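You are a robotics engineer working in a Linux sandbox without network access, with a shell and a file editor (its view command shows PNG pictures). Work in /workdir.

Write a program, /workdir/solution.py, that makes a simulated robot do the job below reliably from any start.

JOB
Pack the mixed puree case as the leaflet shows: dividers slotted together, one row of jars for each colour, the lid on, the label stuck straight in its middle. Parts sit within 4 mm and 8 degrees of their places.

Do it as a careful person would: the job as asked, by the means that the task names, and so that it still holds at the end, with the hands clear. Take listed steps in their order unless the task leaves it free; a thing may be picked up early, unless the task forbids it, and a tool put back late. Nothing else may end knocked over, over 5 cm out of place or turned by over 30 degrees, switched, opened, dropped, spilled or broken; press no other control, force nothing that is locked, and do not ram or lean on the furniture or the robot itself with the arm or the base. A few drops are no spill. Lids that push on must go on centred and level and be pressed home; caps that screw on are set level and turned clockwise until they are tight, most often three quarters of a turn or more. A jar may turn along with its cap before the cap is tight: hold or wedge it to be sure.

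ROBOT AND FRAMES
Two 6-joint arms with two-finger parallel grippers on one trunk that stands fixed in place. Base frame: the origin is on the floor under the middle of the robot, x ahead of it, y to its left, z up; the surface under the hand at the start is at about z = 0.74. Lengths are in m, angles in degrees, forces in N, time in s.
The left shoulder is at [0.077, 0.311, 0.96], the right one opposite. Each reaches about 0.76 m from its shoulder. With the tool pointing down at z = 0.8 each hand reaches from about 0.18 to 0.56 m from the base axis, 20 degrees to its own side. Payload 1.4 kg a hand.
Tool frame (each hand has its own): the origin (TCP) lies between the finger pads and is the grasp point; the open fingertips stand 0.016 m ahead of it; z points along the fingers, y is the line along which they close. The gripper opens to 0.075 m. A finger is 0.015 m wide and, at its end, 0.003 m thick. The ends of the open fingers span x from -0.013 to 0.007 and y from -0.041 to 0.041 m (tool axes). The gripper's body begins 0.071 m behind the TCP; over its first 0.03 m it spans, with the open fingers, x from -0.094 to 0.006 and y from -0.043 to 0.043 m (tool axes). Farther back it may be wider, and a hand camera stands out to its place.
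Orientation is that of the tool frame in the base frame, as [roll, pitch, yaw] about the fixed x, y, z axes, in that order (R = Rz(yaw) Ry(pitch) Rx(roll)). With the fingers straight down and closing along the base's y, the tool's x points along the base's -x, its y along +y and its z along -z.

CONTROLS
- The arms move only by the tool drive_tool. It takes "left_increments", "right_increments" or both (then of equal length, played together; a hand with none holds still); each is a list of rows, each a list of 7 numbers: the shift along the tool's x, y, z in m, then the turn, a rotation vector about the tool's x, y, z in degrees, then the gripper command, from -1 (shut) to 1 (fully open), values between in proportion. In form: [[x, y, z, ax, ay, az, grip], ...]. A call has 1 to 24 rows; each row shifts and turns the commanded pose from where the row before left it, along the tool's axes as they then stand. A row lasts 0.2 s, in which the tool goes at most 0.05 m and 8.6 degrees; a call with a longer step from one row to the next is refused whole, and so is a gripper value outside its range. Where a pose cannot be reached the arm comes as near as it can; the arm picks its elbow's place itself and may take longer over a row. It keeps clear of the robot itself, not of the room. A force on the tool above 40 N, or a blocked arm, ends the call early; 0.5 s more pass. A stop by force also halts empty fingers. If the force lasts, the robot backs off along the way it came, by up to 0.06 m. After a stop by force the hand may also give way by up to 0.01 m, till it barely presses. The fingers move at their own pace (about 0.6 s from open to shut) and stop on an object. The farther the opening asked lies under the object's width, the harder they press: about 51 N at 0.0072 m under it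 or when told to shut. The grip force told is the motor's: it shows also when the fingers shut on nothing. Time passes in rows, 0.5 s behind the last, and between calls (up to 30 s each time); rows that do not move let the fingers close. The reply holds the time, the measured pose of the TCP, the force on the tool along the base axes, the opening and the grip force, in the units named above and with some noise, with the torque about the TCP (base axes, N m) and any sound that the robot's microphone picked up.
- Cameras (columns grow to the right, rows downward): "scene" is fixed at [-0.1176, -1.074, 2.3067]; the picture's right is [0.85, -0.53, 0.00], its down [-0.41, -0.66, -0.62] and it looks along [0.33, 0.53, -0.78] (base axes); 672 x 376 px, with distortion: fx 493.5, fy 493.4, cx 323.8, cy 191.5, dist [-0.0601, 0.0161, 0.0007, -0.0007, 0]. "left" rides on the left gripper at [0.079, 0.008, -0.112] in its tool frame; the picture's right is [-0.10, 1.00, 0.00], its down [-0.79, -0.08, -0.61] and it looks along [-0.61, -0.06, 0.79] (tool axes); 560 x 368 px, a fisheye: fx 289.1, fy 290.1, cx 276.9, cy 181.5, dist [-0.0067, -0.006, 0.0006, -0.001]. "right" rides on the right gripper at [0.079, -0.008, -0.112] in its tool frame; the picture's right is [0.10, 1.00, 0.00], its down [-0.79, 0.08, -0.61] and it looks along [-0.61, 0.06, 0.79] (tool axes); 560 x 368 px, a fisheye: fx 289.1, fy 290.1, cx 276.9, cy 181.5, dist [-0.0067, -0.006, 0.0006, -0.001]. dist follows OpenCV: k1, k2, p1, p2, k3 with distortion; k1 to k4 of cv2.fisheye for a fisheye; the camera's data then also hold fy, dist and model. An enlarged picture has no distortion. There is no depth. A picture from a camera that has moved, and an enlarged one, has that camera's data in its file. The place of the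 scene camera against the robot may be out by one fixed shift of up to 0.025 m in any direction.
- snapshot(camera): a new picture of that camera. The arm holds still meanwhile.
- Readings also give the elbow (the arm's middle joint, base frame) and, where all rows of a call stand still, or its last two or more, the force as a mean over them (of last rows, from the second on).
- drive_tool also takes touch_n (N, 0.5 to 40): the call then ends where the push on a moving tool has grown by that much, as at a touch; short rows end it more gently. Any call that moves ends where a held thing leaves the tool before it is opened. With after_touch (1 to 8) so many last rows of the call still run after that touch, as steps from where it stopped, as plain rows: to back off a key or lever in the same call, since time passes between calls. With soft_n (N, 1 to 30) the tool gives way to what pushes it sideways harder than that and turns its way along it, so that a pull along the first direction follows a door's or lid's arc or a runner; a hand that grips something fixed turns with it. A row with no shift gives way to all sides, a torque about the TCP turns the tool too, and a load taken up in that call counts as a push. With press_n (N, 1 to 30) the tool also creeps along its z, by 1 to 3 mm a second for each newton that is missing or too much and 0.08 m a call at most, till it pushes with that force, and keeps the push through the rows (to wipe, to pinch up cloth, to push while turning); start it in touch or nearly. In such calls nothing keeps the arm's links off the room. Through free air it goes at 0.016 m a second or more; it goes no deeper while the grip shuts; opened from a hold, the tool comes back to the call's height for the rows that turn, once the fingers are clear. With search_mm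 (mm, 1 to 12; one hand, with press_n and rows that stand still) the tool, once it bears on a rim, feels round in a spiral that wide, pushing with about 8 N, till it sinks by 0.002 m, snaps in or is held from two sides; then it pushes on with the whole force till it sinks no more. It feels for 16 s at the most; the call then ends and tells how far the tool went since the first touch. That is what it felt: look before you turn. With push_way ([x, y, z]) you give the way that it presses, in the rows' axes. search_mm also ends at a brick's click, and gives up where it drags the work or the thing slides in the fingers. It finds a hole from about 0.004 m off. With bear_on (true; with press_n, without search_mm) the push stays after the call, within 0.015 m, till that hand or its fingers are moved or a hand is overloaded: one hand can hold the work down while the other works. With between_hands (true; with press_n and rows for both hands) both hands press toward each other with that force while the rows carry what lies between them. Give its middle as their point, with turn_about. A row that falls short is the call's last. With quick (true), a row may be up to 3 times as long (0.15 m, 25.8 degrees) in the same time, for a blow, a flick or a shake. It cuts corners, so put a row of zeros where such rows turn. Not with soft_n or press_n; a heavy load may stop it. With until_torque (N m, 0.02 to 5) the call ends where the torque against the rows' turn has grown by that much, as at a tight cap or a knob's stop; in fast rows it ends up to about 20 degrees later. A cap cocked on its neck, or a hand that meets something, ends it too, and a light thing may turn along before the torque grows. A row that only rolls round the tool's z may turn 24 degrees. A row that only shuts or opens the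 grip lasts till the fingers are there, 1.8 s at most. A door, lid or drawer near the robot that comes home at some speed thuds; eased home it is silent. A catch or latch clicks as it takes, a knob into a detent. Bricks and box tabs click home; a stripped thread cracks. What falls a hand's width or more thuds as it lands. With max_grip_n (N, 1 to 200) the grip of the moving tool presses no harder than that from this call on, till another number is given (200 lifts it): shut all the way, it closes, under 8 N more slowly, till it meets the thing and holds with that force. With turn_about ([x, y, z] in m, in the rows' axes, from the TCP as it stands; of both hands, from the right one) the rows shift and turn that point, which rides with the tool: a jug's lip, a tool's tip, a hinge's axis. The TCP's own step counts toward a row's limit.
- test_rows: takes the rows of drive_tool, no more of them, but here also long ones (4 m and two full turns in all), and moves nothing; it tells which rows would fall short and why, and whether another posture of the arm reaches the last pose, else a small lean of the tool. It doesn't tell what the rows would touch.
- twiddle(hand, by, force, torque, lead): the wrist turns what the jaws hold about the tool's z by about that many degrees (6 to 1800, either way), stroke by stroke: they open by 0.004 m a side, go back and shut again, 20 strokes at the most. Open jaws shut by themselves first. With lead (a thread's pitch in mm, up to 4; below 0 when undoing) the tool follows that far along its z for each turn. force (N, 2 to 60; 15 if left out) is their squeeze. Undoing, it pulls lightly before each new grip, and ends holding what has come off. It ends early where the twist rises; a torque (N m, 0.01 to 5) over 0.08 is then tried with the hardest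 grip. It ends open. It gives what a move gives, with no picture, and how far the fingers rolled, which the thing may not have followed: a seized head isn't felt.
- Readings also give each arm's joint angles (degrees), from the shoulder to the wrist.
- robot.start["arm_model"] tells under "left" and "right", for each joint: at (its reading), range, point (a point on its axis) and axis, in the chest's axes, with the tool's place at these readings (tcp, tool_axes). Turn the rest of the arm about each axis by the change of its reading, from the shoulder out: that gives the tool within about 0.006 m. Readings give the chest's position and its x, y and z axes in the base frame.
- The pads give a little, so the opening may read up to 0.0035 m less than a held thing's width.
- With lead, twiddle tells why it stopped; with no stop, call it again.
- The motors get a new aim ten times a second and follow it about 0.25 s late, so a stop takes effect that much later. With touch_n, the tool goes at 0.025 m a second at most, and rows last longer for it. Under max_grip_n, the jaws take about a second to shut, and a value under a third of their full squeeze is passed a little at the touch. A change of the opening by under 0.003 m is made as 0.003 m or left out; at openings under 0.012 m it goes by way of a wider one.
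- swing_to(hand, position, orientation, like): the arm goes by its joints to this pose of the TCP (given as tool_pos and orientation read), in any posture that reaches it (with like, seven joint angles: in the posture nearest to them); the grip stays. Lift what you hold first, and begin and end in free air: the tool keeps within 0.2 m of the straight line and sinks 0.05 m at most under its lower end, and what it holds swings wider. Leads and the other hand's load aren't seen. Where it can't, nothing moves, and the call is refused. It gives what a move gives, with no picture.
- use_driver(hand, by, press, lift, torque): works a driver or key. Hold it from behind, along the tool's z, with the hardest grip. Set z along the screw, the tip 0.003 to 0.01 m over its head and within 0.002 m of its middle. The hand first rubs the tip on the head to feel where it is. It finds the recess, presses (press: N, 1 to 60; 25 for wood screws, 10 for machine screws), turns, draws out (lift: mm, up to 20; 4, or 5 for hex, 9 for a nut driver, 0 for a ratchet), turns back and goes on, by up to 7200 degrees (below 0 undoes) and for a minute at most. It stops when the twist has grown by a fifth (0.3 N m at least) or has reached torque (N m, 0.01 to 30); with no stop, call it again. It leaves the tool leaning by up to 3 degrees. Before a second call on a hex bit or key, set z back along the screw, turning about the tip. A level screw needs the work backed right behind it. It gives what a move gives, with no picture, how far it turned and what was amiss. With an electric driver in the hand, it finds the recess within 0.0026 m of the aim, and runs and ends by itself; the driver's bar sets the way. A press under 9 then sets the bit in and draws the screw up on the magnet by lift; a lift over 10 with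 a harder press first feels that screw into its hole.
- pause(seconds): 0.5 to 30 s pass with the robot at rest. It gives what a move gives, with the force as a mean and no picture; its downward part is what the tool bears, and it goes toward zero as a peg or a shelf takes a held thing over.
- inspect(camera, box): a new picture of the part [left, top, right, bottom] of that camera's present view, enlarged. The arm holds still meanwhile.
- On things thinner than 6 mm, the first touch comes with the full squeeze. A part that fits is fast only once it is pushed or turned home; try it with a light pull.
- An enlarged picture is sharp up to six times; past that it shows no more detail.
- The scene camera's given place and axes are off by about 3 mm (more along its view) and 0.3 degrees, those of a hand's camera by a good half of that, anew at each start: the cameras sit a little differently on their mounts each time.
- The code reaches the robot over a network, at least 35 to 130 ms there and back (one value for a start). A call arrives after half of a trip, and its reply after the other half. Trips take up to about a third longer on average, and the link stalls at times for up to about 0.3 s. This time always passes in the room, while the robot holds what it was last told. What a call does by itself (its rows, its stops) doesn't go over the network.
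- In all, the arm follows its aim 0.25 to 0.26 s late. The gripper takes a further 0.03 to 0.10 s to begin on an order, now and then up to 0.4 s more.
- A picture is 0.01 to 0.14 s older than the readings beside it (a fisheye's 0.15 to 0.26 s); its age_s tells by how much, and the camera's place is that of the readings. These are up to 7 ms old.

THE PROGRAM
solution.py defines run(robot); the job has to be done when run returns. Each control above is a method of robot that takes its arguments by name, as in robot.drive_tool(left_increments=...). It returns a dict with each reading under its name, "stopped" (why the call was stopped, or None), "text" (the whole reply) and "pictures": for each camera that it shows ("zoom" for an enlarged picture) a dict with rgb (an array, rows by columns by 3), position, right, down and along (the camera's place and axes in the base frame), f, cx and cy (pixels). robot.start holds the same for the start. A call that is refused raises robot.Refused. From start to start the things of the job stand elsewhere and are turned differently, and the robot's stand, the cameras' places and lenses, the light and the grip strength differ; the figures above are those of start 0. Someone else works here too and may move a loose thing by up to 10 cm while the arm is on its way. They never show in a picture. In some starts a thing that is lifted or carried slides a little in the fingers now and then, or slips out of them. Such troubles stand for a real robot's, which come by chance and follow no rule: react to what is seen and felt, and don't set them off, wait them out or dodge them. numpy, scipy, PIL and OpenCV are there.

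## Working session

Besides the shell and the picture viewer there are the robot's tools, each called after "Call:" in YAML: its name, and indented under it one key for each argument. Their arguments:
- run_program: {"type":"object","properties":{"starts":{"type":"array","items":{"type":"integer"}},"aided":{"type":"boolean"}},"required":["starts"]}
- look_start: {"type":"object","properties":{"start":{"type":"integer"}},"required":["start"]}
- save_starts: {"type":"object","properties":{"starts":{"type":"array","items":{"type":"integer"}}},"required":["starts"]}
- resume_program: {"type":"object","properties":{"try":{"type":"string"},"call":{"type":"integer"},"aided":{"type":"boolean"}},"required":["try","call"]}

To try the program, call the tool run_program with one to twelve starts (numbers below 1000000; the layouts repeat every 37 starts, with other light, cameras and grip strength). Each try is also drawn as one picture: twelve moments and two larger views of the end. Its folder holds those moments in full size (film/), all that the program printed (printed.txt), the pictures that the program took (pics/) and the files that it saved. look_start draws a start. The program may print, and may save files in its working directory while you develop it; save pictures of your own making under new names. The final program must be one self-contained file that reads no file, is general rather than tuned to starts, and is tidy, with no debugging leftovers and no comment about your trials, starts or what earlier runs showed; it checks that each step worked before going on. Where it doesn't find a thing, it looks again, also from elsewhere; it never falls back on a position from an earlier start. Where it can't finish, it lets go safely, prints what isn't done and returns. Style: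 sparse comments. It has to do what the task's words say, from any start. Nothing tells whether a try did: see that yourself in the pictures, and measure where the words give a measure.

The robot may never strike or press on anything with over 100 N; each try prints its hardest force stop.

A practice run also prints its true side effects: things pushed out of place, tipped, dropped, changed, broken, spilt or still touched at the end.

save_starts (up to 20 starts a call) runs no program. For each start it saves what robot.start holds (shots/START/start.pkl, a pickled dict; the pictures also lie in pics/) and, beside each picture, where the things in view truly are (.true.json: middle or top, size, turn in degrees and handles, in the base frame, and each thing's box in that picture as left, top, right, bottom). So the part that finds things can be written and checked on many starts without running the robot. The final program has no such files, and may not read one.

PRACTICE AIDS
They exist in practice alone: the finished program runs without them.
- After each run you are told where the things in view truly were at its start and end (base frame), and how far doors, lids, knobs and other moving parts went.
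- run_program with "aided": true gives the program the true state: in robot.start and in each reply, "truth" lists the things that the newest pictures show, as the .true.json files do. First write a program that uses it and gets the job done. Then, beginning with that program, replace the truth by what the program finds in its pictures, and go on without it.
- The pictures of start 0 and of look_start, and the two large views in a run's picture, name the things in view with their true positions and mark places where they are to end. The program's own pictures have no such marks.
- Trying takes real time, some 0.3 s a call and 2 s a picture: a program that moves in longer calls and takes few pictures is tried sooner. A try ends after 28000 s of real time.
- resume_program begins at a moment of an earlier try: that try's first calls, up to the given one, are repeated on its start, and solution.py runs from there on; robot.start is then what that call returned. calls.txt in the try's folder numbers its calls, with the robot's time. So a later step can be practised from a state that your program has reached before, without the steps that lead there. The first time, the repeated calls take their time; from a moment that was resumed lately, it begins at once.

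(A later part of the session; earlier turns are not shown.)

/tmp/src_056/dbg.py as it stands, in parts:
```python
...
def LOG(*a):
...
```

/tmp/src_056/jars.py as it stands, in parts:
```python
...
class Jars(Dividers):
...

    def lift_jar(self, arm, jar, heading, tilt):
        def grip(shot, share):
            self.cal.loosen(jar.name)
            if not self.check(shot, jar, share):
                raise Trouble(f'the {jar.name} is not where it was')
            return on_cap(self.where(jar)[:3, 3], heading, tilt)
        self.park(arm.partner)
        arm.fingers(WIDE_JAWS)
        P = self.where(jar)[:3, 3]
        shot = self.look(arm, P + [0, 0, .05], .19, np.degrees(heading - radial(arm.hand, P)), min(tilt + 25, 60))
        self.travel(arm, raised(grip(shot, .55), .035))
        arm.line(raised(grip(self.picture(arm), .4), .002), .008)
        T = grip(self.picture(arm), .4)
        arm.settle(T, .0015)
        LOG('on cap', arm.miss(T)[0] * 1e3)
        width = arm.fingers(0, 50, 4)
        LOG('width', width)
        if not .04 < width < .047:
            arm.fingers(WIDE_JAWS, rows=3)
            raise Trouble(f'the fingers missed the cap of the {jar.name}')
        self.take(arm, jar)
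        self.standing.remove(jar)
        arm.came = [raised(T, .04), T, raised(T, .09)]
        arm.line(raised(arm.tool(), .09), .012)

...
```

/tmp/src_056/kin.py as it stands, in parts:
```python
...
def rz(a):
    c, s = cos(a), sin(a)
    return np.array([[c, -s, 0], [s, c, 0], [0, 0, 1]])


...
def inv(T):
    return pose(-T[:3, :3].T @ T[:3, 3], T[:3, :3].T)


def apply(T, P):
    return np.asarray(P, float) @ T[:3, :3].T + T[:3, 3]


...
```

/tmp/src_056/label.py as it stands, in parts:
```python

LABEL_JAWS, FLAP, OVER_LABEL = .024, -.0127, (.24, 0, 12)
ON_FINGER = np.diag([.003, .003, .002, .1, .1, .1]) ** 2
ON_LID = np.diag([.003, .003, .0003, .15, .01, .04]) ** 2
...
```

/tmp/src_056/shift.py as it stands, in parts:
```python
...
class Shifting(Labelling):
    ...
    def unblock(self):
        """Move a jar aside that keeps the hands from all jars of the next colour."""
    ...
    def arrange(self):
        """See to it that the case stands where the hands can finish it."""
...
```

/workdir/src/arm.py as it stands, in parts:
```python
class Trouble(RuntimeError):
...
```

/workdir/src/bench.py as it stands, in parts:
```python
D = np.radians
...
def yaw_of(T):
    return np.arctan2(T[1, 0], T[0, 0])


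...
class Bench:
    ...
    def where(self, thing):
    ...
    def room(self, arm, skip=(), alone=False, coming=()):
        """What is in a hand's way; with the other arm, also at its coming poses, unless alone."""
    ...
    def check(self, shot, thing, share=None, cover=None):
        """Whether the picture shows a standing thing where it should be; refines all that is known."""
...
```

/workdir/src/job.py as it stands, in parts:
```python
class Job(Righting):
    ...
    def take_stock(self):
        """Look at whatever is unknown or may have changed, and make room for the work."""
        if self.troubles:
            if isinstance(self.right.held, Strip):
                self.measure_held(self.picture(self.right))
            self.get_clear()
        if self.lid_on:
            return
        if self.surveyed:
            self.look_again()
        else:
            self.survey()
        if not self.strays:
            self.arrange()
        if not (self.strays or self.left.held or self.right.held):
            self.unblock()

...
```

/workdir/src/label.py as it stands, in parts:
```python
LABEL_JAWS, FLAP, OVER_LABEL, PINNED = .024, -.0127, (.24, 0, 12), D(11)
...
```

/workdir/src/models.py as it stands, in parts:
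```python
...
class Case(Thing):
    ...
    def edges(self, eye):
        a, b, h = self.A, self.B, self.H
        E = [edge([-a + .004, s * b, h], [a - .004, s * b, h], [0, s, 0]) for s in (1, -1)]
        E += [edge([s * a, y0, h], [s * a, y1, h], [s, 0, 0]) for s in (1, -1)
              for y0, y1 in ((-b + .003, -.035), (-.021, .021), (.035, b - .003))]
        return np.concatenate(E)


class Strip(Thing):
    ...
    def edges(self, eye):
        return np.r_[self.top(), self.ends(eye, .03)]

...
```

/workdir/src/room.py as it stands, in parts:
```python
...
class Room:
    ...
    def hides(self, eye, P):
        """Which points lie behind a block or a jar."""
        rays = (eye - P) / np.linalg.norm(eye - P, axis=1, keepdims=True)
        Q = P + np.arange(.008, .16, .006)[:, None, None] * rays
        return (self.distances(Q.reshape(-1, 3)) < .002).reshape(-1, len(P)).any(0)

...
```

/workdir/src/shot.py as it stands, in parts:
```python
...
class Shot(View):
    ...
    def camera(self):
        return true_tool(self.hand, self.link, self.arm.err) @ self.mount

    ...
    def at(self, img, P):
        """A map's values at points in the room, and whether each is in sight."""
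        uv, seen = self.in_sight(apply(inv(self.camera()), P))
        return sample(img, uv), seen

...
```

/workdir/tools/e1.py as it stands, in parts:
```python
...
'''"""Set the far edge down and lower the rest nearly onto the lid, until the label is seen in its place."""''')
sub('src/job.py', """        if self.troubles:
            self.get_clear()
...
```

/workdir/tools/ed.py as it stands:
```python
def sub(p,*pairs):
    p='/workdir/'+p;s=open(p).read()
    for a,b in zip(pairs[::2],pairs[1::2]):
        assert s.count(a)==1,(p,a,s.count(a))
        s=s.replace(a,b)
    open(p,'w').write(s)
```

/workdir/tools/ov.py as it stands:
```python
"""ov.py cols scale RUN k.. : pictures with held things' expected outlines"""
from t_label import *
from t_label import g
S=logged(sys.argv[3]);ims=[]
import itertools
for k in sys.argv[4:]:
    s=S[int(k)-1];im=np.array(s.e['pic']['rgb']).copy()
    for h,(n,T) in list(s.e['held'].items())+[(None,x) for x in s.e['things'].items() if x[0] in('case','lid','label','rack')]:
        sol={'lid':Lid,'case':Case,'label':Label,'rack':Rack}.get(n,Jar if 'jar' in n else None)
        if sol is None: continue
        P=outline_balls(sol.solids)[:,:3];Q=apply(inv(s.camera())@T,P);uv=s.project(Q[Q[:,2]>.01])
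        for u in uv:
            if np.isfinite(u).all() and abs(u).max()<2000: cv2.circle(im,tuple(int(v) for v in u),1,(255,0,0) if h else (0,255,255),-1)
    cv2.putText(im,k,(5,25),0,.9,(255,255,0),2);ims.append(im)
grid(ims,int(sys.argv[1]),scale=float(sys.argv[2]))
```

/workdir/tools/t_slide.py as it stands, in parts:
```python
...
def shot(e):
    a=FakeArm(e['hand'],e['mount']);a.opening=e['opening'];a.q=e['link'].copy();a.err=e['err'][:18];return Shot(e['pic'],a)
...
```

View /tmp/m.png

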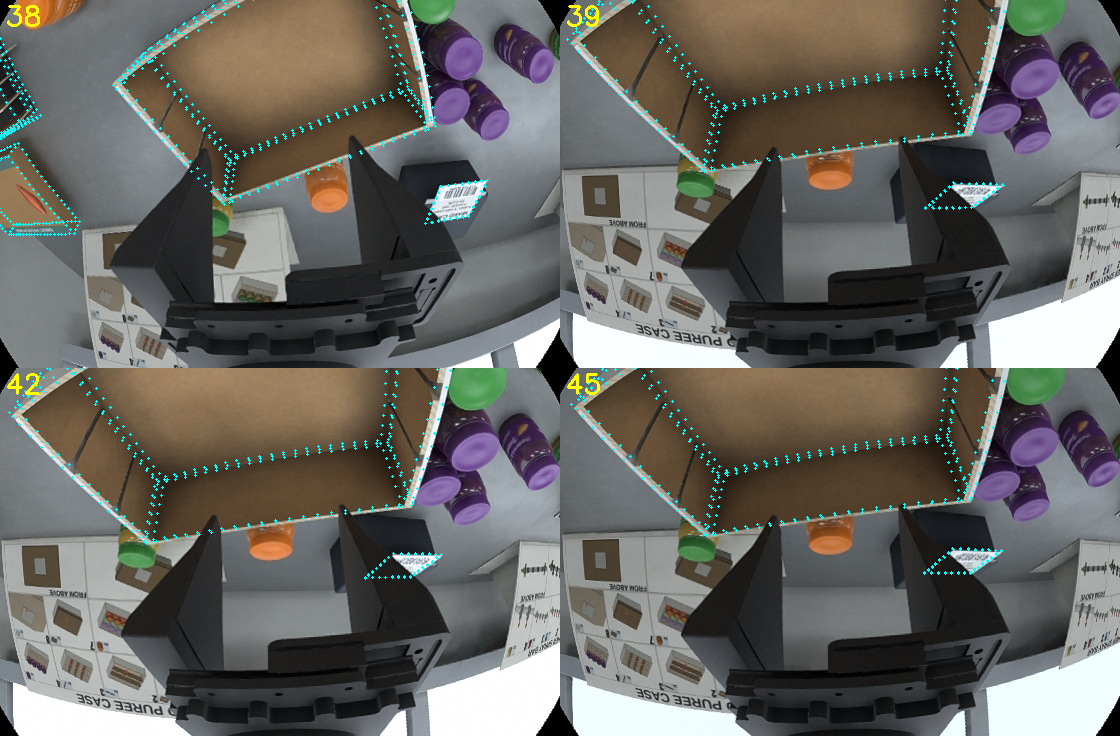

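```bash
cd /workdir/tools; cat > /tmp/e.py <<'E'
from ed import sub
sub('src/jars.py', """            if not self.check(shot, jar, share):
                raise Trouble(f'the {jar.name} is not where it was')""", """            if not (self.check(shot, jar, share) or self.hidden(shot, jar)):
                raise Trouble(f'the {jar.name} is not where it was')""",
"""    def lift_jar(self""", """    def hidden(self, shot, jar):
        \"\"\"Whether too little of a jar's outline is in sight to judge by.\"\"\"
        W, eye = self.where(jar), shot.camera()[:3, 3]
        P = apply(W, jar.edges(apply(inv(W), eye))[:, :3])
        count = (shot.at(shot.free, P)[1] & ~self.room(shot.arm, [jar], True).hides(eye, P)).sum()
        LOG('note', 'in sight', jar.name, count)
        return count < 2 * jar.enough

    def lift_jar(self""")
sub('src/job.py', """        if not self.strays:
            self.arrange()
        if not (self.strays or self.left.held or self.right.held):
            self.unblock()""", """        busy = self.left.held or self.right.held
        if not (self.strays or busy and self.troubles in (3, 5)):
            self.arrange()
        if not (self.strays or busy):
            self.unblock()""")
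E
python /tmp/e.py; cat st.py; sed -n 1,30p t_label.py; cd ..; for s in 39 40 42 45 50; do echo == $s; grep -E " (lay|sight|laid|pinned|label) " runs/057_start$s/log.txt | grep -v "check\|spot" | cut -c1-170 | tail -9; done
```

```text
"state(run, file): a Job from a saved state, on the kinematic mock"
from sim import *
import sim
dbg=open('/workdir/src/dbg.py').read()
g['pickle']=pickle
exec(dbg[dbg.index('def load_state'):dbg.index('_run = run')],g)
def state(run,name='state.pkl'):
    import re
    r=Fake(int(re.search(r'start(\d+)',run)[1])%37);job=g['load_state'](r,f'/workdir/runs/{run}/{name}');r.job=job
    for h,a in job.arms.items(): r.cmd[h]=a.cmd;r.q[h]=a.q;r.open[h]=a.opening
    return job

Bench.picture=lambda self,arm:Pic(arm)
Bench.check=lambda *a,**k:True
exec(open('/workdir/tools/stubs.py').read(),g)
from dev import *
g=load('kin','view','track','shot','arm','world','find','models','room');globals().update(g)
class logged:
    def __init__(s,path): s.L=pickle.load(open(path if '/' in path else f'/workdir/runs/{path}/log.pkl','rb'))['log']
    def __len__(s): return len(s.L)
    def __getitem__(s,k):
        if isinstance(k,slice): return (s[i] for i in range(*k.indices(len(s.L))))
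        e=s.L[k];a=FakeArm(e['hand'],e['mount']);a.opening=e['opening'];a.q=e['link'].copy();a.err=e['err'][:18]
        if len(e['err'])>18: a.q+=e['err'][18:]*(a.q-[0,.4,1.4,1.,1.57,0])
        t=Shot(e['pic'],a);t.e=e;return t
def top(s,c,z,half=.08,res=.0004):
    x,y=np.meshgrid(np.arange(half,-half,-res),np.arange(half,-half,-res),indexing='ij')
    P=np.stack([x+c[0],y+c[1],0*x+z],-1);v,seen=s.at(s.raw.astype(np.float32),P);return v*(.3+.7*seen[...,None])
if __name__=='__main__':
    ims=[]
    import re
    for st in (3,0,13):
        S=logged(f'/workdir/runs/015_start{st}/log.pkl')
        c=[float(v) for v in re.search(r'label \S+ \((\S+) (\S+)',open(f'/workdir/runs/015_start{st}/log.txt').read()).groups()]
        print(st,len(S),c)
        ims+=[top(s,c,.815,.08,.0006) for s in S[-4:]]
    grid(ims,4)
== 39
#159/982 lay 11 [ 4.1 -0.9  0. ] [-0.5  0.2 -0.4]
#160/985 sight n119/120 odd0.6 d[ 0.3  0.4 -0.7] [0. 0. 0.] n35/37 odd0.5 d[ 1.4 -0.6 -0.1] [0.1 0.  0.5] (0.0011 0.0374 0.0001|[-5.4  0.1  0.5])
#160/985 lay 11 [ 3.4 -2.1  0. ] [ 0.3  0.1 -1. ]
#161/991 sight n116/117 odd0.4 d[ 0.1  0.4 -0.3] [ 0. -0. -0.] n34/37 odd0.3 d[0.7 0.2 0.5] [-0.8  0.   0.5] (0.0004 0.0382 -0.0000|[-6.3  0.1  0.5])
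#161/991 lay 11 [ 2.1 -1.8  0. ] [ 0.6 -0.1 -0.5]
#162/1009 sight n142/142 odd0.6 d[-0.2  0.7 -0.1] [-0.  0.  0.] n92/92 odd0.9 d[ 0.8 -1.1  0.5] [0.9 0.7 0.4] (0.0005 0.0369 0.0011|[0.9 0.7 0.4])
#162/1009 laid (0.0008 -0.0011 0.0005|[0.9 0.7 0.4])
#163/1064 sight n145/145 odd0.8 d[ 0.7  0.5 -0.4] [0. 0. 0.] n92/92 odd0.8 d[ 0.8 -1.1  0.5] [0.8 0.7 0.4] (0.0005 0.0369 0.0011|[0.8 0.7 0.4])
#163/1064 laid (0.0008 -0.0011 0.0005|[0.8 0.7 0.4])
== 40
#172/1056 lay 17.06 [ 0.8 -2.   0. ] [ 0.8 -0.1 -0.4]
#173/1059 sight n140/140 odd0.7 d[-0.1 -0.3 -0.9] [-0.1 -0.  -0. ] n35/37 odd0.4 d[-0.8 -0.5  1.4] [-2.1  0.   0.1] (-0.0008 0.0374 0.0001|[-7.6  0.1  0.1])
#173/1059 lay 11 [ 0.7 -0.9  0. ] [-0.1  0.3 -0.6]
#174/1062 sight n140/140 odd0.7 d[-0.1 -0.3 -0.8] [-0.1 -0.  -0. ] n37/37 odd0.3 d[ 0.6 -0.1  0.9] [-1.4  0.1 -0.1] (0.0007 0.0379 0.0000|[-6.9  0.1 -0.1])
#174/1062 lay 11 [ 1.4 -0.7  0. ] [-0.2  0.1 -0.5]
#175/1076 sight n148/148 odd0.4 d[ 0.  -0.  -0.1] [-0.1 -0.   0. ] n86/92 odd0.9 d[-0.5 -2.9  0.4] [-0.6  0.6  0.1] (-0.0006 0.0351 0.0000|[-0.6  0.6  0.1])
#175/1076 laid (-0.0005 -0.0029 0.0004|[-0.6  0.6  0.1])
#176/1131 sight n150/150 odd1.2 d[0.4 1.2 0.3] [ 0. -0.  0.] n92/92 odd0.9 d[-0.3 -2.9  0.5] [-0.6  0.6  0.1] (-0.0004 0.0351 0.0001|[-0.6  0.6  0.1])
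#176/1131 laid (-0.0003 -0.0029 0.0005|[-0.6  0.6  0.1])
== 42
#255/1499 lay 20.5 [ 0.5 -0.9  0. ] [ 0.5 -0.3 -0.5]
#256/1503 sight n124/129 odd0.6 d[-0.3  0.3 -0.6] [ 0.1  0.  -0.1] n33/37 odd0.7 d[-1.1  0.9  1.7] [-2.6 -0.   0.6] (-0.0014 0.0388 -0.0001|[-8.1  0.1  0.6])
#256/1503 lay 11 [ 1.3 -1.2  0. ] [ 0.6 -0.3 -0.3]
#257/1507 sight n124/126 odd0.6 d[-0.4  0.2 -0.6] [ 0.1  0.  -0.1] n32/37 odd0.5 d[-0.5  0.3  1.2] [-1.8  0.   0.6] (-0.0009 0.0383 -0.0000|[-7.3  0.1  0.6])
#257/1507 lay 11 [ 1.7 -1.6  0. ] [0.2 0.3 0.9]
#258/1521 sight n142/142 odd0.3 d[-0.2  0.   0. ] [0. 0. 0.] n91/92 odd0.9 d[ 1.5 -1.8  0.5] [0.5 0.7 0.4] (0.0013 0.0362 0.0008|[0.5 0.7 0.4])
#258/1521 laid (0.0015 -0.0018 0.0005|[0.5 0.7 0.4])
#259/1576 sight n144/144 odd0.6 d[ 0.3 -0.4  0. ] [0. 0. 0.] n92/92 odd0.9 d[ 1.6 -2.   0.5] [0.7 0.5 0.6] (0.0012 0.0360 0.0009|[0.7 0.5 0.6])
#259/1576 laid (0.0016 -0.0020 0.0005|[0.7 0.5 0.6])
== 45
#153/934 lay 26.02 [0. 0. 0.] [0.2 0.3 0.6]
#154/936 sight n138/138 odd0.9 d[ 0.6 -0.4 -0.8] [ 0.1 -0.   0.1] n31/37 odd0.3 d[-0.4  0.1  0.3] [-0.4  0.   0.5] (-0.0007 0.0381 -0.0000|[-9.4  0.1  0.5])
#154/936 lay 17.89 [ 0.  -1.5  0. ] [ 0.3  0.1 -0.4]
#155/939 sight n138/139 odd0.8 d[ 0.5 -0.6 -0.5] [ 0.  -0.   0.1] n31/37 odd0.3 d[-0.1  0.3  0.4] [-0.5  0.   0.4] (-0.0004 0.0383 -0.0000|[-6.   0.1  0.4])
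#155/939 lay 11 [ 0.1 -1.8  0. ] [ 0.2 -0.2  0.2]
#156/953 sight n138/138 odd0.9 d[ 0.1 -0.8  0. ] [ 0.1 -0.1  0. ] n92/92 odd1.2 d[-0.4 -1.8  0.8] [-1.   1.   0.7] (-0.0009 0.0362 0.0001|[-1.   1.   0.7])
#156/953 laid (-0.0004 -0.0018 0.0008|[-1.   1.   0.7])
#157/1008 sight n140/140 odd1.2 d[ 0.2 -1.1 -0.1] [ 0.1 -0.   0. ] n92/92 odd1.0 d[-0.3 -1.8  0.7] [-0.9  0.7  0.6] (-0.0007 0.0362 0.0001|[-0.9  0.7  0.6])
#157/1008 laid (-0.0003 -0.0018 0.0007|[-0.9  0.7  0.6])
== 50
#154/998 lay 20.23 [ 0. -5.  0.] [2.8 0.5 5.4]
#155/1004 sight n127/129 odd0.5 d[-0.  -0.5 -0.3] [ 0. -0.  0.] n32/37 odd0.7 d[ 0.1 -1.9  0.7] [-1.  -0.  -0.2] (0.0002 0.0361 0.0002|[-6.5 -0.  -0.2])
#155/1004 lay 11 [-1.  -4.1  0. ] [-1.1 -0.2  1.4]
#156/1010 sight n125/128 odd0.6 d[-0.  -0.4 -0.3] [ 0.1 -0.   0. ] n31/37 odd0.2 d[ 0.1 -0.6  0.3] [-0.4 -0.   0. ] (0.0001 0.0374 0.0001|[-5.9 -0.   0. ])
#156/1010 lay 11 [-0.2 -2.4  0. ] [-0.8 -0.1 -1.6]
#157/1026 sight n137/137 odd0.7 d[-0.   0.6  0. ] [ 0.1  0.  -0. ] n92/92 odd0.8 d[-0.2 -2.1  0.6] [ 0.8 -0.1 -0.4] (0.0001 0.0359 0.0011|[ 0.8 -0.1 -0.4])
#157/1026 laid (-0.0002 -0.0021 0.0006|[ 0.8 -0.1 -0.4])
#158/1081 sight n135/135 odd1.1 d[ 0.5 -0.4 -0.4] [0.1 0.  0.1] n92/92 odd0.9 d[-0.1 -2.2  0.6] [ 0.8  0.  -0.1] (-0.0000 0.0358 0.0012|[ 0.8  0.  -0.1])
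#158/1081 laid (-0.0001 -0.0022 0.0006|[ 0.8  0.  -0.1])Traceback (most recent call last):
  File "/tmp/e.py", line 1, in <module>
    from ed import sub
ModuleNotFoundError: No module named 'ed'
```

```bash
cd /workdir; cat src/label.py
```

```text
LABEL_JAWS, FLAP, OVER_LABEL, PINNED = .024, -.0127, (.24, 0, 12), D(11)
ON_FINGER = np.diag([.003, .003, .002, .1, .1, .1]) ** 2
ON_LID = np.diag([.003, .003, .0003, .15, .01, .04]) ** 2


def on_label(side, turn, roll, dip=0., twist=0.):
    """The hand's pose on a near corner of the label; the twist starts the peel."""
    return pose([side * .028, -.025, 0], ry(-side * twist) @ rx(-dip) @ pinch(np.pi / 2 + turn, 0, roll)) @ inv(TIP)


def laying(grip, dip, slope, height=0.):
    """The hand's pose over the label's place, with the flap at a dip and the rest sloping down to the far edge."""
    run = Label.B - FLAP
    return pose([0, Label.B - run * np.cos(slope), height + run * np.sin(slope)], rx(-dip)) @ pose([0, -FLAP, 0]) @ grip


def undrooped(in_hand):
    """The hand's pose on the held label's flap, and the angle by which the rest droops."""
    up = np.array([0, np.sign(in_hand[1, 2]), 0])
    along = in_hand[:3, 0] * [1, 0, 1] / np.hypot(in_hand[0, 0], in_hand[2, 0])
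    grip = pose([0, FLAP, 0]) @ inv(pose(apply(in_hand, [0, FLAP, 0]), np.c_[along, np.cross(up, along), up]))
    return grip, -np.arcsin((grip @ in_hand)[2, 1])


class Labelling(Closing):
    """Peels the label off by a corner and rolls it onto the lid."""

    def label_path(self, place, grip, dip):
        """The hand's poses: high over the lid, far edge down, laid up to the flap, drawn away."""
        poses = [place @ laying(grip, dip, slope, height) for slope, height in ((dip, .022), (dip, 0), (0, .001))]
        return poses + [backed(poses[-1], .03, .008)]

    def label_plans(self, top):
        """The ways to bring the label to a lid that lies at top: cost, pinch, turn on the lid and dip there."""
        arm, W = self.left, self.where(self.label)
        room, lid = self.room(arm, [self.label], True), Room([(top, Lid.solids[0])], [], [])
        for side, turn, roll in product((-1, 1), D(range(-8, 41, 8)), D([90, -90])):
            grip = side, side * turn, roll
            T = W @ on_label(*grip, D(25), D(9))
            poses = [backed(T, .035), T, raised(T, .05), W @ on_label(*grip, D(25), D(18))]
            if not (self.reaches(arm, poses[3]) and all(self.allows(arm, room, P, LABEL_JAWS, .002) for P in poses[:3])):
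                continue
            for F, dip in product((pose(), HALF_TURN), D([29, 36, 43])):
                path = self.label_path(top @ F, on_label(*grip), dip)
                space = min(arm.solve(P)[1] for P in poses + path)
                if space > self.margin and self.fits(arm, lid, raised(path[2], .004), .008, .002):
                    for cost, _ in self.viewpoints(self.right, top[:3, 3], *OVER_LABEL, path[::2]):
                        yield .1 / space + abs(turn - D(8)) + 3 * dip + cost / 5, grip, F, dip
                        break

    def peel(self, W, grip):
        """Lift the pinched corner in small steps; whether the label came along."""
        arm = self.left
        for twist in D([9, 18]):
            for height in (.006, .012, .018, .025, .032, .04):
                T = raised(W @ on_label(*grip, D(25), twist), height)
                arm.line(T, .003)
                LOG('peel', height, arm.miss(T, TIP[:3, 3])[0] * 1e3)
                if arm.miss(T, TIP[:3, 3])[0][2] > .008:
                    break
            else:
                return True
        return False

    def fetch_label(self):
        arm = self.left
        self.park(self.right)
        arm.fingers(.075)
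        self.cal.loosen('label', .004, .03)
        self.circle(arm, self.label, [(-25, 35, .18), (20, 42, .18)])
        plans = list(self.label_plans(self.where(self.lid))) or list(self.tight().label_plans(self.where(self.lid)))
        if not plans:
            raise Trouble('there is no way to take the label to the lid')
        _, grip, self.label_turn, self.label_dip = min(plans, key=lambda plan: plan[0])
        LOG('note', 'label plan', self.where(self.label), grip[0], np.degrees([*grip[1:], self.label_dip]))
        G = raised(on_label(*grip, D(25), D(9)), -.002)
        arm.fingers(LABEL_JAWS)
        self.travel(arm, backed(self.where(self.label) @ G, .045, .03))
        if not self.check(self.picture(arm), self.label, .5):
            raise Trouble('the label is not where it was')
        W = self.where(self.label)
        arm.line(backed(W @ G, .03), .008)
        arm.settle(backed(W @ G, .03), .002)
        arm.line(W @ G, .004)
        arm.settle(W @ G, .0015, TIP[:3, 3])
        arm.fingers(0, 50, 4)
        if not self.peel(W, grip):
            arm.line(W @ G, .004)
            arm.fingers(LABEL_JAWS, rows=3)
            arm.line(backed(W @ G, .035), .006)
            raise Trouble('the label does not come off its feeder')
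        arm.held, arm.in_hand = self.label, inv(on_label(*grip))
        self.standing.remove(self.label)
        arm.came = [backed(W @ G, .035), W @ G, raised(W @ G, .06)]
        arm.line(arm.came[-1], .006)

    def sight_label(self, shot, M, spread, pivot, part):
        """Fit the label beyond y = part, likely at M from its place with a spread about a pivot; None if it isn't seen."""
        T, cov = self.cal.expect(shot, 'lid')
        lid = fit_thing(shot, self.lid, T, 4 * cov)
        if not lid or lid['share'] < .5:
            raise Trouble('the lid is not where it was')
        place = lid['T'] @ self.label_turn
        fit = fit_thing(shot, Label(part), place @ M, seen_from(pose(-pivot), spread))
        LOG('sight', lid, fit, *([inv(place) @ fit['T'] @ pose([0, Label.B, 0])] if fit else []))
        return inv(place) @ fit['T'] if fit and fit['share'] > .6 else None

    def lay_label(self):
        """Set the far edge down and lower the rest nearly onto the lid, until the label is seen in its place."""
        arm, eye, dip = self.left, self.right, self.label_dip

        def ahead():
            return self.label_path(self.where(self.lid) @ self.label_turn, inv(arm.in_hand), dip)
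        LOG('state', self)
        self.travel(arm, ahead()[0])
        if not self.stand_by(eye, self.lid, (0, 0, 0), OVER_LABEL, lambda: ahead()[::2]):
            raise Trouble('there is nowhere to watch the label from')
        arm.line(ahead()[0], .008)
        place, far = self.where(self.lid) @ self.label_turn, np.array([0, Label.B, 0])
        for height, scale in ((.009, 1), (.004, .3), (0, .3)):
            M = self.sight_label(self.picture(eye), inv(place) @ arm.tool() @ arm.in_hand, scale ** 2 * ON_FINGER,
                                 inv(arm.in_hand)[:3, 3], -Label.B if scale == 1 else FLAP)
            if M is None:
                arm.held = None
                raise Trouble('the label is not seen in the hand')
            arm.in_hand = inv(arm.tool()) @ place @ M
            grip, droop = undrooped(arm.in_hand)
            T = place @ laying(grip, dip, dip + droop, height)
            arm.line(T, .003)
            arm.settle(T, .0007, apply(arm.in_hand, far))
            LOG('hover', np.degrees(droop), arm.miss(T, apply(arm.in_hand, far))[0] @ place[:3, :3] * 1e3)
        fix = np.zeros(3)
        for k, slope in enumerate([.8 * (dip + droop), .55 * (dip + droop)] + [PINNED] * 10):
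            T = place @ pose(fix) @ laying(grip, dip, slope, .001)
            arm.line(T, .002)
            arm.settle(T, .0007, TIP[:3, 3], 4)
            M = self.sight_label(self.picture(eye), pose(far, rx(-slope / 2)) @ pose(-far), ON_LID, far, -FLAP)
            miss = arm.miss(T, TIP[:3, 3])[0] @ place[:3, :3]
            LOG('lay', np.degrees(slope), fix * 1e3, miss * 1e3)
            if M is not None:
                off = (apply(M, far) - rz(yaw_of(M)) @ far) * [1, 1, 0]
                if slope == PINNED and np.linalg.norm(off) < .0004 + .00015 * k:
                    break
                fix = np.clip(fix - .8 * (off + miss) * [1, 1, 0], -.005, .005)
        if miss[2] < -.005:
            raise Trouble('the label does not get down to the lid')
        self.release_label(apply(place, [0, .026, 0]), place @ pose(fix - miss * [1, 1, 0]) @ laying(grip, dip, 0, .001))

    def release_label(self, P, flat):
        """While the other hand pins the label at P, lay it flat and draw the fingers from under it."""
        arm, pin = self.left, self.right
        arm.held = None
        room = self.room(pin, [self.lid, self.case, *self.packed], coming=[flat])
        ways = [T for _, (T,) in self.touches([pin], [P], .006)]
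        T = next((T for margin in (.012, .002) for T in ways if self.allows(pin, room, T, 0, margin)), None)
        LOG('note', 'pin', T)
        if T is not None:
            pin.fingers(0, 20)
            self.travel(pin, raised(T, .03))
            pin.line(raised(T, .008), .008)
            pin.line(raised(T, -.006), .003, 3)
        arm.line(flat, .002)
        self.let_go(arm, .012)
        arm.line(backed(arm.tool(), .03, .008), .003)
        pin.line(raised(pin.tool(), .03), .004)
        self.park(pin)
        self.withdraw(arm)

    def inspect_label(self):
        """The label's pose from its place; None if it isn't seen there."""
        eye = self.right
        eye.fingers(.075)
        self.park(self.left)
        for turn in (0, 35, -35):
            shot, = self.circle(eye, self.lid, [(turn, 15, .24)])
            M = self.sight_label(shot, pose(), np.diag([.005, .005, .001, .03, .03, .08]) ** 2, np.zeros(3), -Label.B)
            if M is not None:
                LOG('laid', M)
                return M
        return None

    def find_label(self):
        """A label that isn't on the lid is still on its feeder, or clings to the fingers."""
        arm = self.left
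        self.park(self.right)
        if not self.spot(self.label, [self.look(arm, self.where(self.label)[:3, 3], .18, 0, 35)]):
            arm.fingers(0, 50, 4)
            arm.held = self.label

    def stick_label(self):
        if self.label in self.standing:
            self.fetch_label()
        if self.left.held:
            self.lay_label()
        if self.inspect_label() is None:
            self.find_label()
            raise Trouble('the label is not seen on the lid')
        L = self.where(self.lid)
        spots = sorted(product(np.linspace(-.03, .03, 4), repeat=2), key=lambda p: np.hypot(*p))
        self.press(apply(L, [[x, y, 0] for x, y in spots]), .008)
        M = self.inspect_label()
        if M is None or np.linalg.norm((self.where(self.lid) - L)[:3, 3]) > .008:
            raise Trouble('the label has moved under the pressing')
        self.stuck = True
        shift, turn = np.hypot(*M[:2, 3]), abs(np.degrees(yaw_of(M)))
        if shift > .004 or turn > 8:
            print(f'Not done: the label is stuck {shift * 1000:.0f} mm and {turn:.0f} degrees from its place.')
```

```bash
cd /workdir/tools; cat >> /tmp/e.py <<'E'
sub('src/label.py', "LABEL_JAWS, FLAP, OVER_LABEL, PINNED = .024, -.0127, (.24, 0, 12), D(11)", "LABEL_JAWS, FLAP, OVER_LABEL = .024, -.0127, (.24, 0, 12)\nPINNED, DRAWN_BACK = D(11), np.array([0, .002, 0])",
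"off = (apply(M, far) - rz(yaw_of(M)) @ far) * [1, 1, 0]", "off = (apply(M, far) - rz(yaw_of(M)) @ (far + DRAWN_BACK)) * [1, 1, 0]")
E
PYTHONPATH=. python /tmp/e.py; cd ..; cat src/strips.py; awk -F'[#/ ]' '$2>=62 && $2<=86' runs/057_start42/log.txt | grep -vE " (cap|spot|sink|state|check) " | cut -c1-150 | head -70
```

```text
SIDEWAYS = (0, .0025, -.0025, .005, -.005)
IN_PINCH = np.diag([.002, .0008, .003, .003, .09, .003]) ** 2


class Dividers(Bench):
    """Takes the strips from their rack and slots them into the case."""

    def seat(self, strip):
        c = self.case
        if strip.long:
            return pose([0, (strip.index - .5) * c.PITCH, c.FLOOR + strip.h])
        return pose([(strip.index - 3) * c.PITCH, 0, c.FLOOR + strip.h], rz(np.pi / 2))

    def strip_seats(self, strip, G):
        """The strip's poses in the case that a hand at G on it can reach, the best first."""
        arm, C = self.right, self.where(self.case)
        seats = [T for T in (self.seat(strip), self.seat(strip) @ HALF_TURN) if self.reaches(arm, C @ T @ G, .09)
                 and self.fits(arm, self.room(arm, [strip], True), C @ T @ G, .012, .003)]
        return sorted(seats, key=lambda T: -arm.solve(raised(C @ T @ G, .05))[1])

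    def plan_strip(self, strip):
        """The hand's poses on a strip that also reach its place, the best first."""
        arm, start = self.right, self.where(strip)
        room = self.room(arm, [strip], alone=True)
        options = [(abs(tilt - 13) / 15 + back / .04, tilt, back) for tilt in range(0, 51, 5)
                   for back in ((.016, .0285, .04, .075) if strip.long else (.005, .057))]
        for (rise, margin), (_, tilt, back) in product(((.085, .06), (.045, .01)), sorted(options)):
            G = pose([-back, 0, -.017], aim(0, D(tilt))) @ inv(TIP)
            if not self.strip_seats(strip, G):
                continue
            grips = [F @ G for F in (pose(), HALF_TURN)
                     if self.reaches(arm, start @ F @ G, rise, margin) and self.fits(arm, room, start @ F @ G, .02, .003)]
            if grips:
                return sorted(grips, key=lambda G: -arm.solve(start @ G)[1])
        return []

    def fetch_strip(self, strip):
        arm = self.right
        arm.fingers(.075)
        self.confirm(arm, self.rack, self.look(arm, self.where(strip)[:3, 3], .2, 0, 28))
        grips = self.plan_strip(strip)
        if not grips:
            raise Trouble(f'the place of the {strip.name} is out of reach')
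        G = grips[0]
        arm.fingers(.02)
        self.travel(arm, raised(self.where(strip) @ G, .04))
        if not self.check(self.picture(arm), self.rack, .35):
            raise Trouble('the rack is not where it was')
        T = self.where(strip) @ G
        arm.line(T, .008)
        arm.settle(T, .0012)
        if not .001 < arm.fingers(0, 50, 4) < .005:
            arm.fingers(.02)
            raise Trouble(f'the fingers missed the {strip.name}')
        self.take(arm, strip)
        self.rack.strips.remove(strip)
        rise = .075 if self.reaches(arm, T, .08, .01) else .04
        arm.came = [raised(T, .04), T, raised(T, rise)]
        arm.line(raised(arm.tool(), rise), .012)

    def watch_strip(self):
        """The other hand measures from the side how the held strip has turned in the fingers."""
        arm, eye = self.right, self.left
        middle = apply(inv(self.where(self.case)) @ arm.tool(), arm.in_hand[:3, 3])
        if self.stand_by(eye, self.case, middle, (.27, 0, 40), lambda: [arm.tool()]) and self.watch(arm, self.picture(eye), IN_PINCH):
            arm.first = self.picture(arm), arm.in_hand
        self.park(eye)

    def slot_strip(self, strip):
        """Dip the near end in, move it to its wall, then level the strip and lower it."""
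        arm, rim = self.right, self.case.H - self.case.FLOOR
        seat = max((self.seat(strip) @ F for F in (pose(), HALF_TURN)),
                   key=lambda T: arm.solve(raised(self.where(self.case) @ T @ inv(arm.in_hand), .05))[1])
        near = np.sign(arm.in_hand[0, 0])
        corner = pose([near * strip.a, 0, -strip.h])

        def goal(height, side=0., out=.0005, lean=0.):
            T = self.where(self.case) @ seat @ corner @ pose([near * out, side, height], ry(near * lean))
            return T @ inv(corner) @ inv(arm.in_hand)

        def dipped(height, side=0., out=-.0015):
            return goal(height, side, out, .014 / (2 * strip.a))
        self.travel(arm, dipped(rim + .016 + .03 * self.reaches(arm, dipped(rim + .016), .03, .01)))
        self.measure_held(self.picture(arm))
        if strip.slid or self.troubles:
            self.watch_strip()
        arm.line(dipped(rim + .016), .008)
        self.line_up(arm)
        point = apply(arm.in_hand, corner[:3, 3])
        side = self.feel_down(arm, dipped, (rim + .008, rim - .002, rim - .005), point, SIDEWAYS, .003)
        arm.through([dipped(rim - .007, side, .0025), goal(rim - .011, side, .002)], .003)
        self.feel_down(arm, goal, (rim - .012, .01, 0), arm.in_hand[:3, 3], SIDEWAYS)
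        self.let_go(arm, .014)
        self.packed[strip] = seat
        self.cal.loosen('case')
        arm.line(raised(arm.tool(), .07), .012)

    def seated(self, strip):
        """Whether the strip is seen standing in its grooves; it is pressed down if not."""
        arm = self.right
        arm.fingers(.075)
        for turn in (0, 40, -40):
            shot = self.look(arm, self.where(self.case)[:3, 3] + [0, 0, .06], .22, turn, 25)
            self.confirm(arm, self.case, shot)
            T = self.where(self.case) @ self.seat(strip)
            if strip.shows_top(shot, T, .0015):
                return True
            if strip.shows_top(shot, raised(T, .008), .006):
                self.press(apply(T, [[x * strip.a, 0, 0] for x in (-.4, .4)]), .003)
        return False

    def find_strip(self, strip):
        """A strip that has left the fingers stands in its rack again, or in its grooves."""
        shot = self.look(self.right, self.where(self.rack)[:3, 3] + [0, 0, .05], .2, 0, 28)
        if strip.shows_top(shot, self.where(self.rack) @ strip.in_rack, .002):
            self.rack.strips.insert(0, strip)
        elif self.seated(strip):
            self.packed[strip] = self.seat(strip)
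        else:
            raise Trouble(f'the {strip.name} is neither in its rack nor in its place')

    def pack_strip(self):
        strip = next(s for s in self.strips if s not in self.packed)
        if strip in self.rack.strips:
            self.fetch_strip(strip)
        if not self.right.held:
            return self.find_strip(strip)
        self.slot_strip(strip)
        if not self.seated(strip):
            del self.packed[strip]
            raise Trouble(f'the {strip.name} is not seen in its place')
#63/300 slide [-4.   0.7 15.8] 0.5057 0.7295
#63/300 held short strip 3 None
#63/301 outlook 0.7917 0.5361
#65/304 watch short strip 3 n17/40 odd0.9 d[-0.8 -0.   4.3] [ 0.  -4.2 -0. ]
#66/307 slide [-4.   0.7 20.3] 0.156 0.6496
#66/307 held short strip 3 None
#66/326 note caught short strip 3 0.04462 0
#66/335 note caught short strip 3 0.04254 2.5
#66/354 note caught short strip 3 0.03775 -2.5
#66/366 note caught short strip 3 0.03587 5
#66/385 note caught short strip 3 0.02308 -5
#66/386 note trouble the short strip 3 is caught on its way
#67/387 slide [-4.   0.7 13.4] 0.03241 0.195
#67/387 held short strip 3 None
#70/402 slide [-4.   0.6 12. ] 0.594 0.6925
#70/402 held short strip 3 None
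#70/403 outlook 0.8333 0.5278
#72/406 watch short strip 3 n19/39 odd1.1 d[0.1 0.1 4.4] [ 0.  -4.8 -0. ]
#73/409 slide [-4.   0.7 18.6] 0.307 0.6677
#73/409 held short strip 3 None
#73/429 note caught short strip 3 0.04141 0
#73/441 note caught short strip 3 0.03983 2.5
#73/451 note caught short strip 3 0.0379 -2.5
#73/464 note caught short strip 3 0.03726 5
#73/483 note caught short strip 3 0.02557 -5
#73/484 note trouble the short strip 3 is caught on its way
#74/485 slide [ 10.    0.7 -15.5] -0.1098 0.1882
#74/485 held short strip 3 None
#77/498 slide [-4.   0.7 18.2] 0.5127 0.7277
#77/498 held short strip 3 None
#77/499 outlook 0.8333 0.6778
#79/502 watch short strip 3 n28/39 odd2.8 d[-2.3  0.1 14.7] [  0. -14.  -0.]
#81/506 slide [ 9.8 -0.5 -3.4] 0.4127 0.9561
#81/506 held short strip 3 None
#81/516 note caught short strip 3 0.06208 0
#81/535 note caught short strip 3 0.03212 2.5
#81/545 note caught short strip 3 0.03227 -2.5
#81/556 note caught short strip 3 0.03094 5
#81/565 note caught short strip 3 0.03173 -5
#81/566 note trouble the short strip 3 is caught on its way
#82/567 slide [ 6.6 -0.1 10. ] 0.09407 0.4023
#82/567 held short strip 3 None
#85/580 slide [-4.   0.1 -0.7] -0.3642 0.6758
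#85/580 held short strip 3 None
#85/581 outlook 0.7917 0.5861
```

```bash
cd /workdir; sed -n 60,116p src/models.py; grep -n "def seen_from" -A8 src/*.py | cut -c1-170; cat tools/t_sl.py | head -30; awk -F'[#/ ]' '$2>=85 && $2<=92' runs/057_start42/log.txt | grep -vE " (cap|spot|sink|state|check) " | cut -c1-150 | head; cd tools;  timeout 200 python ov.py 2 1 057_start42 65 72 79 87
```

```text
        if M is not None and abs(difference(T, M)[4]) > .12:
            T = M
        across = np.array([0, np.sign(T[1, 1]), 0])
        along = T[:3, 0] * [1, 0, 1] / np.hypot(T[0, 0], T[2, 0])
        T = inv(shot.mount) @ pose(T[:3, 3] * [1, 0, 1], np.c_[along, across, np.cross(along, across)])
        fit = track(shot, T, self.top(), [shot.blue], shot.free, np.diag([.3, 1, .3, 1, 1, 5]) ** 2 * 1e-6)
        LOG('held', self.name, fit)
        return shot.mount @ (fit['T'] if fit and fit['share'] > .6 else T)

    def facing(self, eye):
        return min(abs(eye[1]), eye[2]) / np.linalg.norm(eye)

    def shows_top(self, shot, T, spread):
        """Whether the picture has the top edge where pose T has it, within about a spread of heights."""
        cov = np.diag([.001, .0007, spread, .002, spread / self.a, .005]) ** 2
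        fit = track(shot, inv(shot.camera()) @ T, self.top(), [shot.blue], shot.free, cov)
        LOG('top', self.name, fit)
        return bool(fit) and fit['share'] > .5 and fit['count'] >= 10 and fit['odd'] < 3.2

    def ends(self, eye, depth):
        E = []
        for s in (1, -1):
            y = np.sign(eye[1]) * (.0015 if s * eye[0] < self.a else -.0015)
            E.append(edge([s * self.a, y, -.004], [s * self.a, y, -depth], [-s, 0, 0], 1, step=.003))
        return np.concatenate(E)

    def edges(self, eye):
        return np.r_[self.top(), self.ends(eye, .03)]

    def maps(self, shot):
        return [shot.blue, 1.5 * mix(shot, [1, 0, -1])]


def moved(E, T):
    return np.c_[apply(T, E[:, :3]), E[:, 3:6] @ T[:3, :3].T, E[:, 6:9] @ T[:3, :3].T, E[:, 9:]]


class Rack(Thing):
    name, level, yaws = 'rack', .797, range(-140, -40, 3)
    solids = [block(-.078, .078, -.078, .078, 0, .008), block(-.058, .058, -.073, .073, 0, .026)]
    GROUND, enough, share, maps = (.125, .09), 15, .86, Strip.maps

    def __init__(self, strips):
        self.strips = list(strips)

    @property
    def pattern(self):
        lines = [RACK[strip.index] for strip in self.strips]
        return [('line', 2, [(-a, a, y - .002, y + .002) for y, a in lines]),
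                ('line', -1, [(-.08, .08, y + .008, y + .022) for y, _ in RACK[:4]]),
                ('brown', .5, [(-.075, .075, lines[0][0] - .01, lines[-1][0] + .01)]),
                ('line', -.7, [(x, x + .024, y - .003, y + .003) for y, a in lines for x in (a + .006, -a - .03)])]

    def edges(self, eye):
        return np.concatenate([moved(s.edges(apply(inv(s.in_rack), eye)), s.in_rack) for s in self.strips])


src/world.py:3:def seen_from(T, spread):
src/world.py-4-    """The spread of a pose T in its own axes, given that of the frame which carries it."""
src/world.py-5-    R, p = T[:3, :3].T, T[:3, 3]
src/world.py-6-    A = np.block([[R, -R @ np.cross(np.eye(3), p)], [np.zeros((3, 3)), R]])
src/world.py-7-    return A @ spread @ A.T
src/world.py-8-
src/world.py-9-
src/world.py-10-class Calibration:
src/world.py-11-    """One filter over both arms' hidden errors and the places of the things they look at."""
import pickle,sys,glob,numpy as np
for run in sorted(sum([glob.glob('/workdir/runs/%s_*'%p) for p in sys.argv[1:]],[])):
    try: L=pickle.load(open(run+'/log.pkl','rb'))['log']
    except Exception: continue
    prev=None;out=[]
    for k,e in enumerate(L):
        h=e['held'].get('right')
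        if h and 'strip' in h[0] and e['hand']=='right' and e['truth']:
            T=h[1]; hh=.048 if 'long' in h[0] else .05
            c=T[:3,3]-T[:3,2]*hh/2
            if c[2]<.8: continue
            c0=[t for t in e['truth'] if 'strip' in t['name'] and h[0][:4] in t['name']]
            if not c0: continue
            t=min(c0,key=lambda t:np.linalg.norm(t['centre']-c))
            ct=[t for t in e['truth'] if 'case' in t['name']]
            off=np.r_[np.array(ct[0]['centre'][:2])-e['things']['case'][:2,3],0] if ct else np.zeros(3)
            d=np.array(t['centre'])-c-off
            tilt=np.degrees(np.arccos(T[2,2]))
            a=.115 if 'long' in h[0] else .0825
            foot=c[2]-abs(T[2,0])*a-T[2,2]*hh/2
            ih=np.linalg.inv(e['in_hand'])
            out.append('%d:%s al%.0f z%.0f ft%.0f t%d/%.0f g%.0f'%(k+1,h[0][0],d@T[:3,0]*1e3,d[2]*1e3,(t['foot_top_z'][0]-foot)*1e3,t['tilt'],tilt,ih[0,3]*1e3))
    print(run.split('/')[-1],' | '.join(out))
#85/580 slide [-4.   0.1 -0.7] -0.3642 0.6758
#85/580 held short strip 3 None
#85/581 outlook 0.7917 0.5861
#87/584 watch short strip 3 n25/39 odd0.8 d[ 1.3  0.3 -2.4] [0.  0.4 0. ]
#89/588 slide [  5.6   0.7 -20.6] -0.3463 0.2831
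#89/588 held short strip 3 None
#90/617 top short strip 3 n31/31 odd1.4 d[-0.   0.6 -1.5] [ 0.  -0.4 -0.1]
#90/617 direct purple jar 4 left 40 (0.974 -0.149 0) (1.37 -0.612 0) [ 28.5 -57. ]
```

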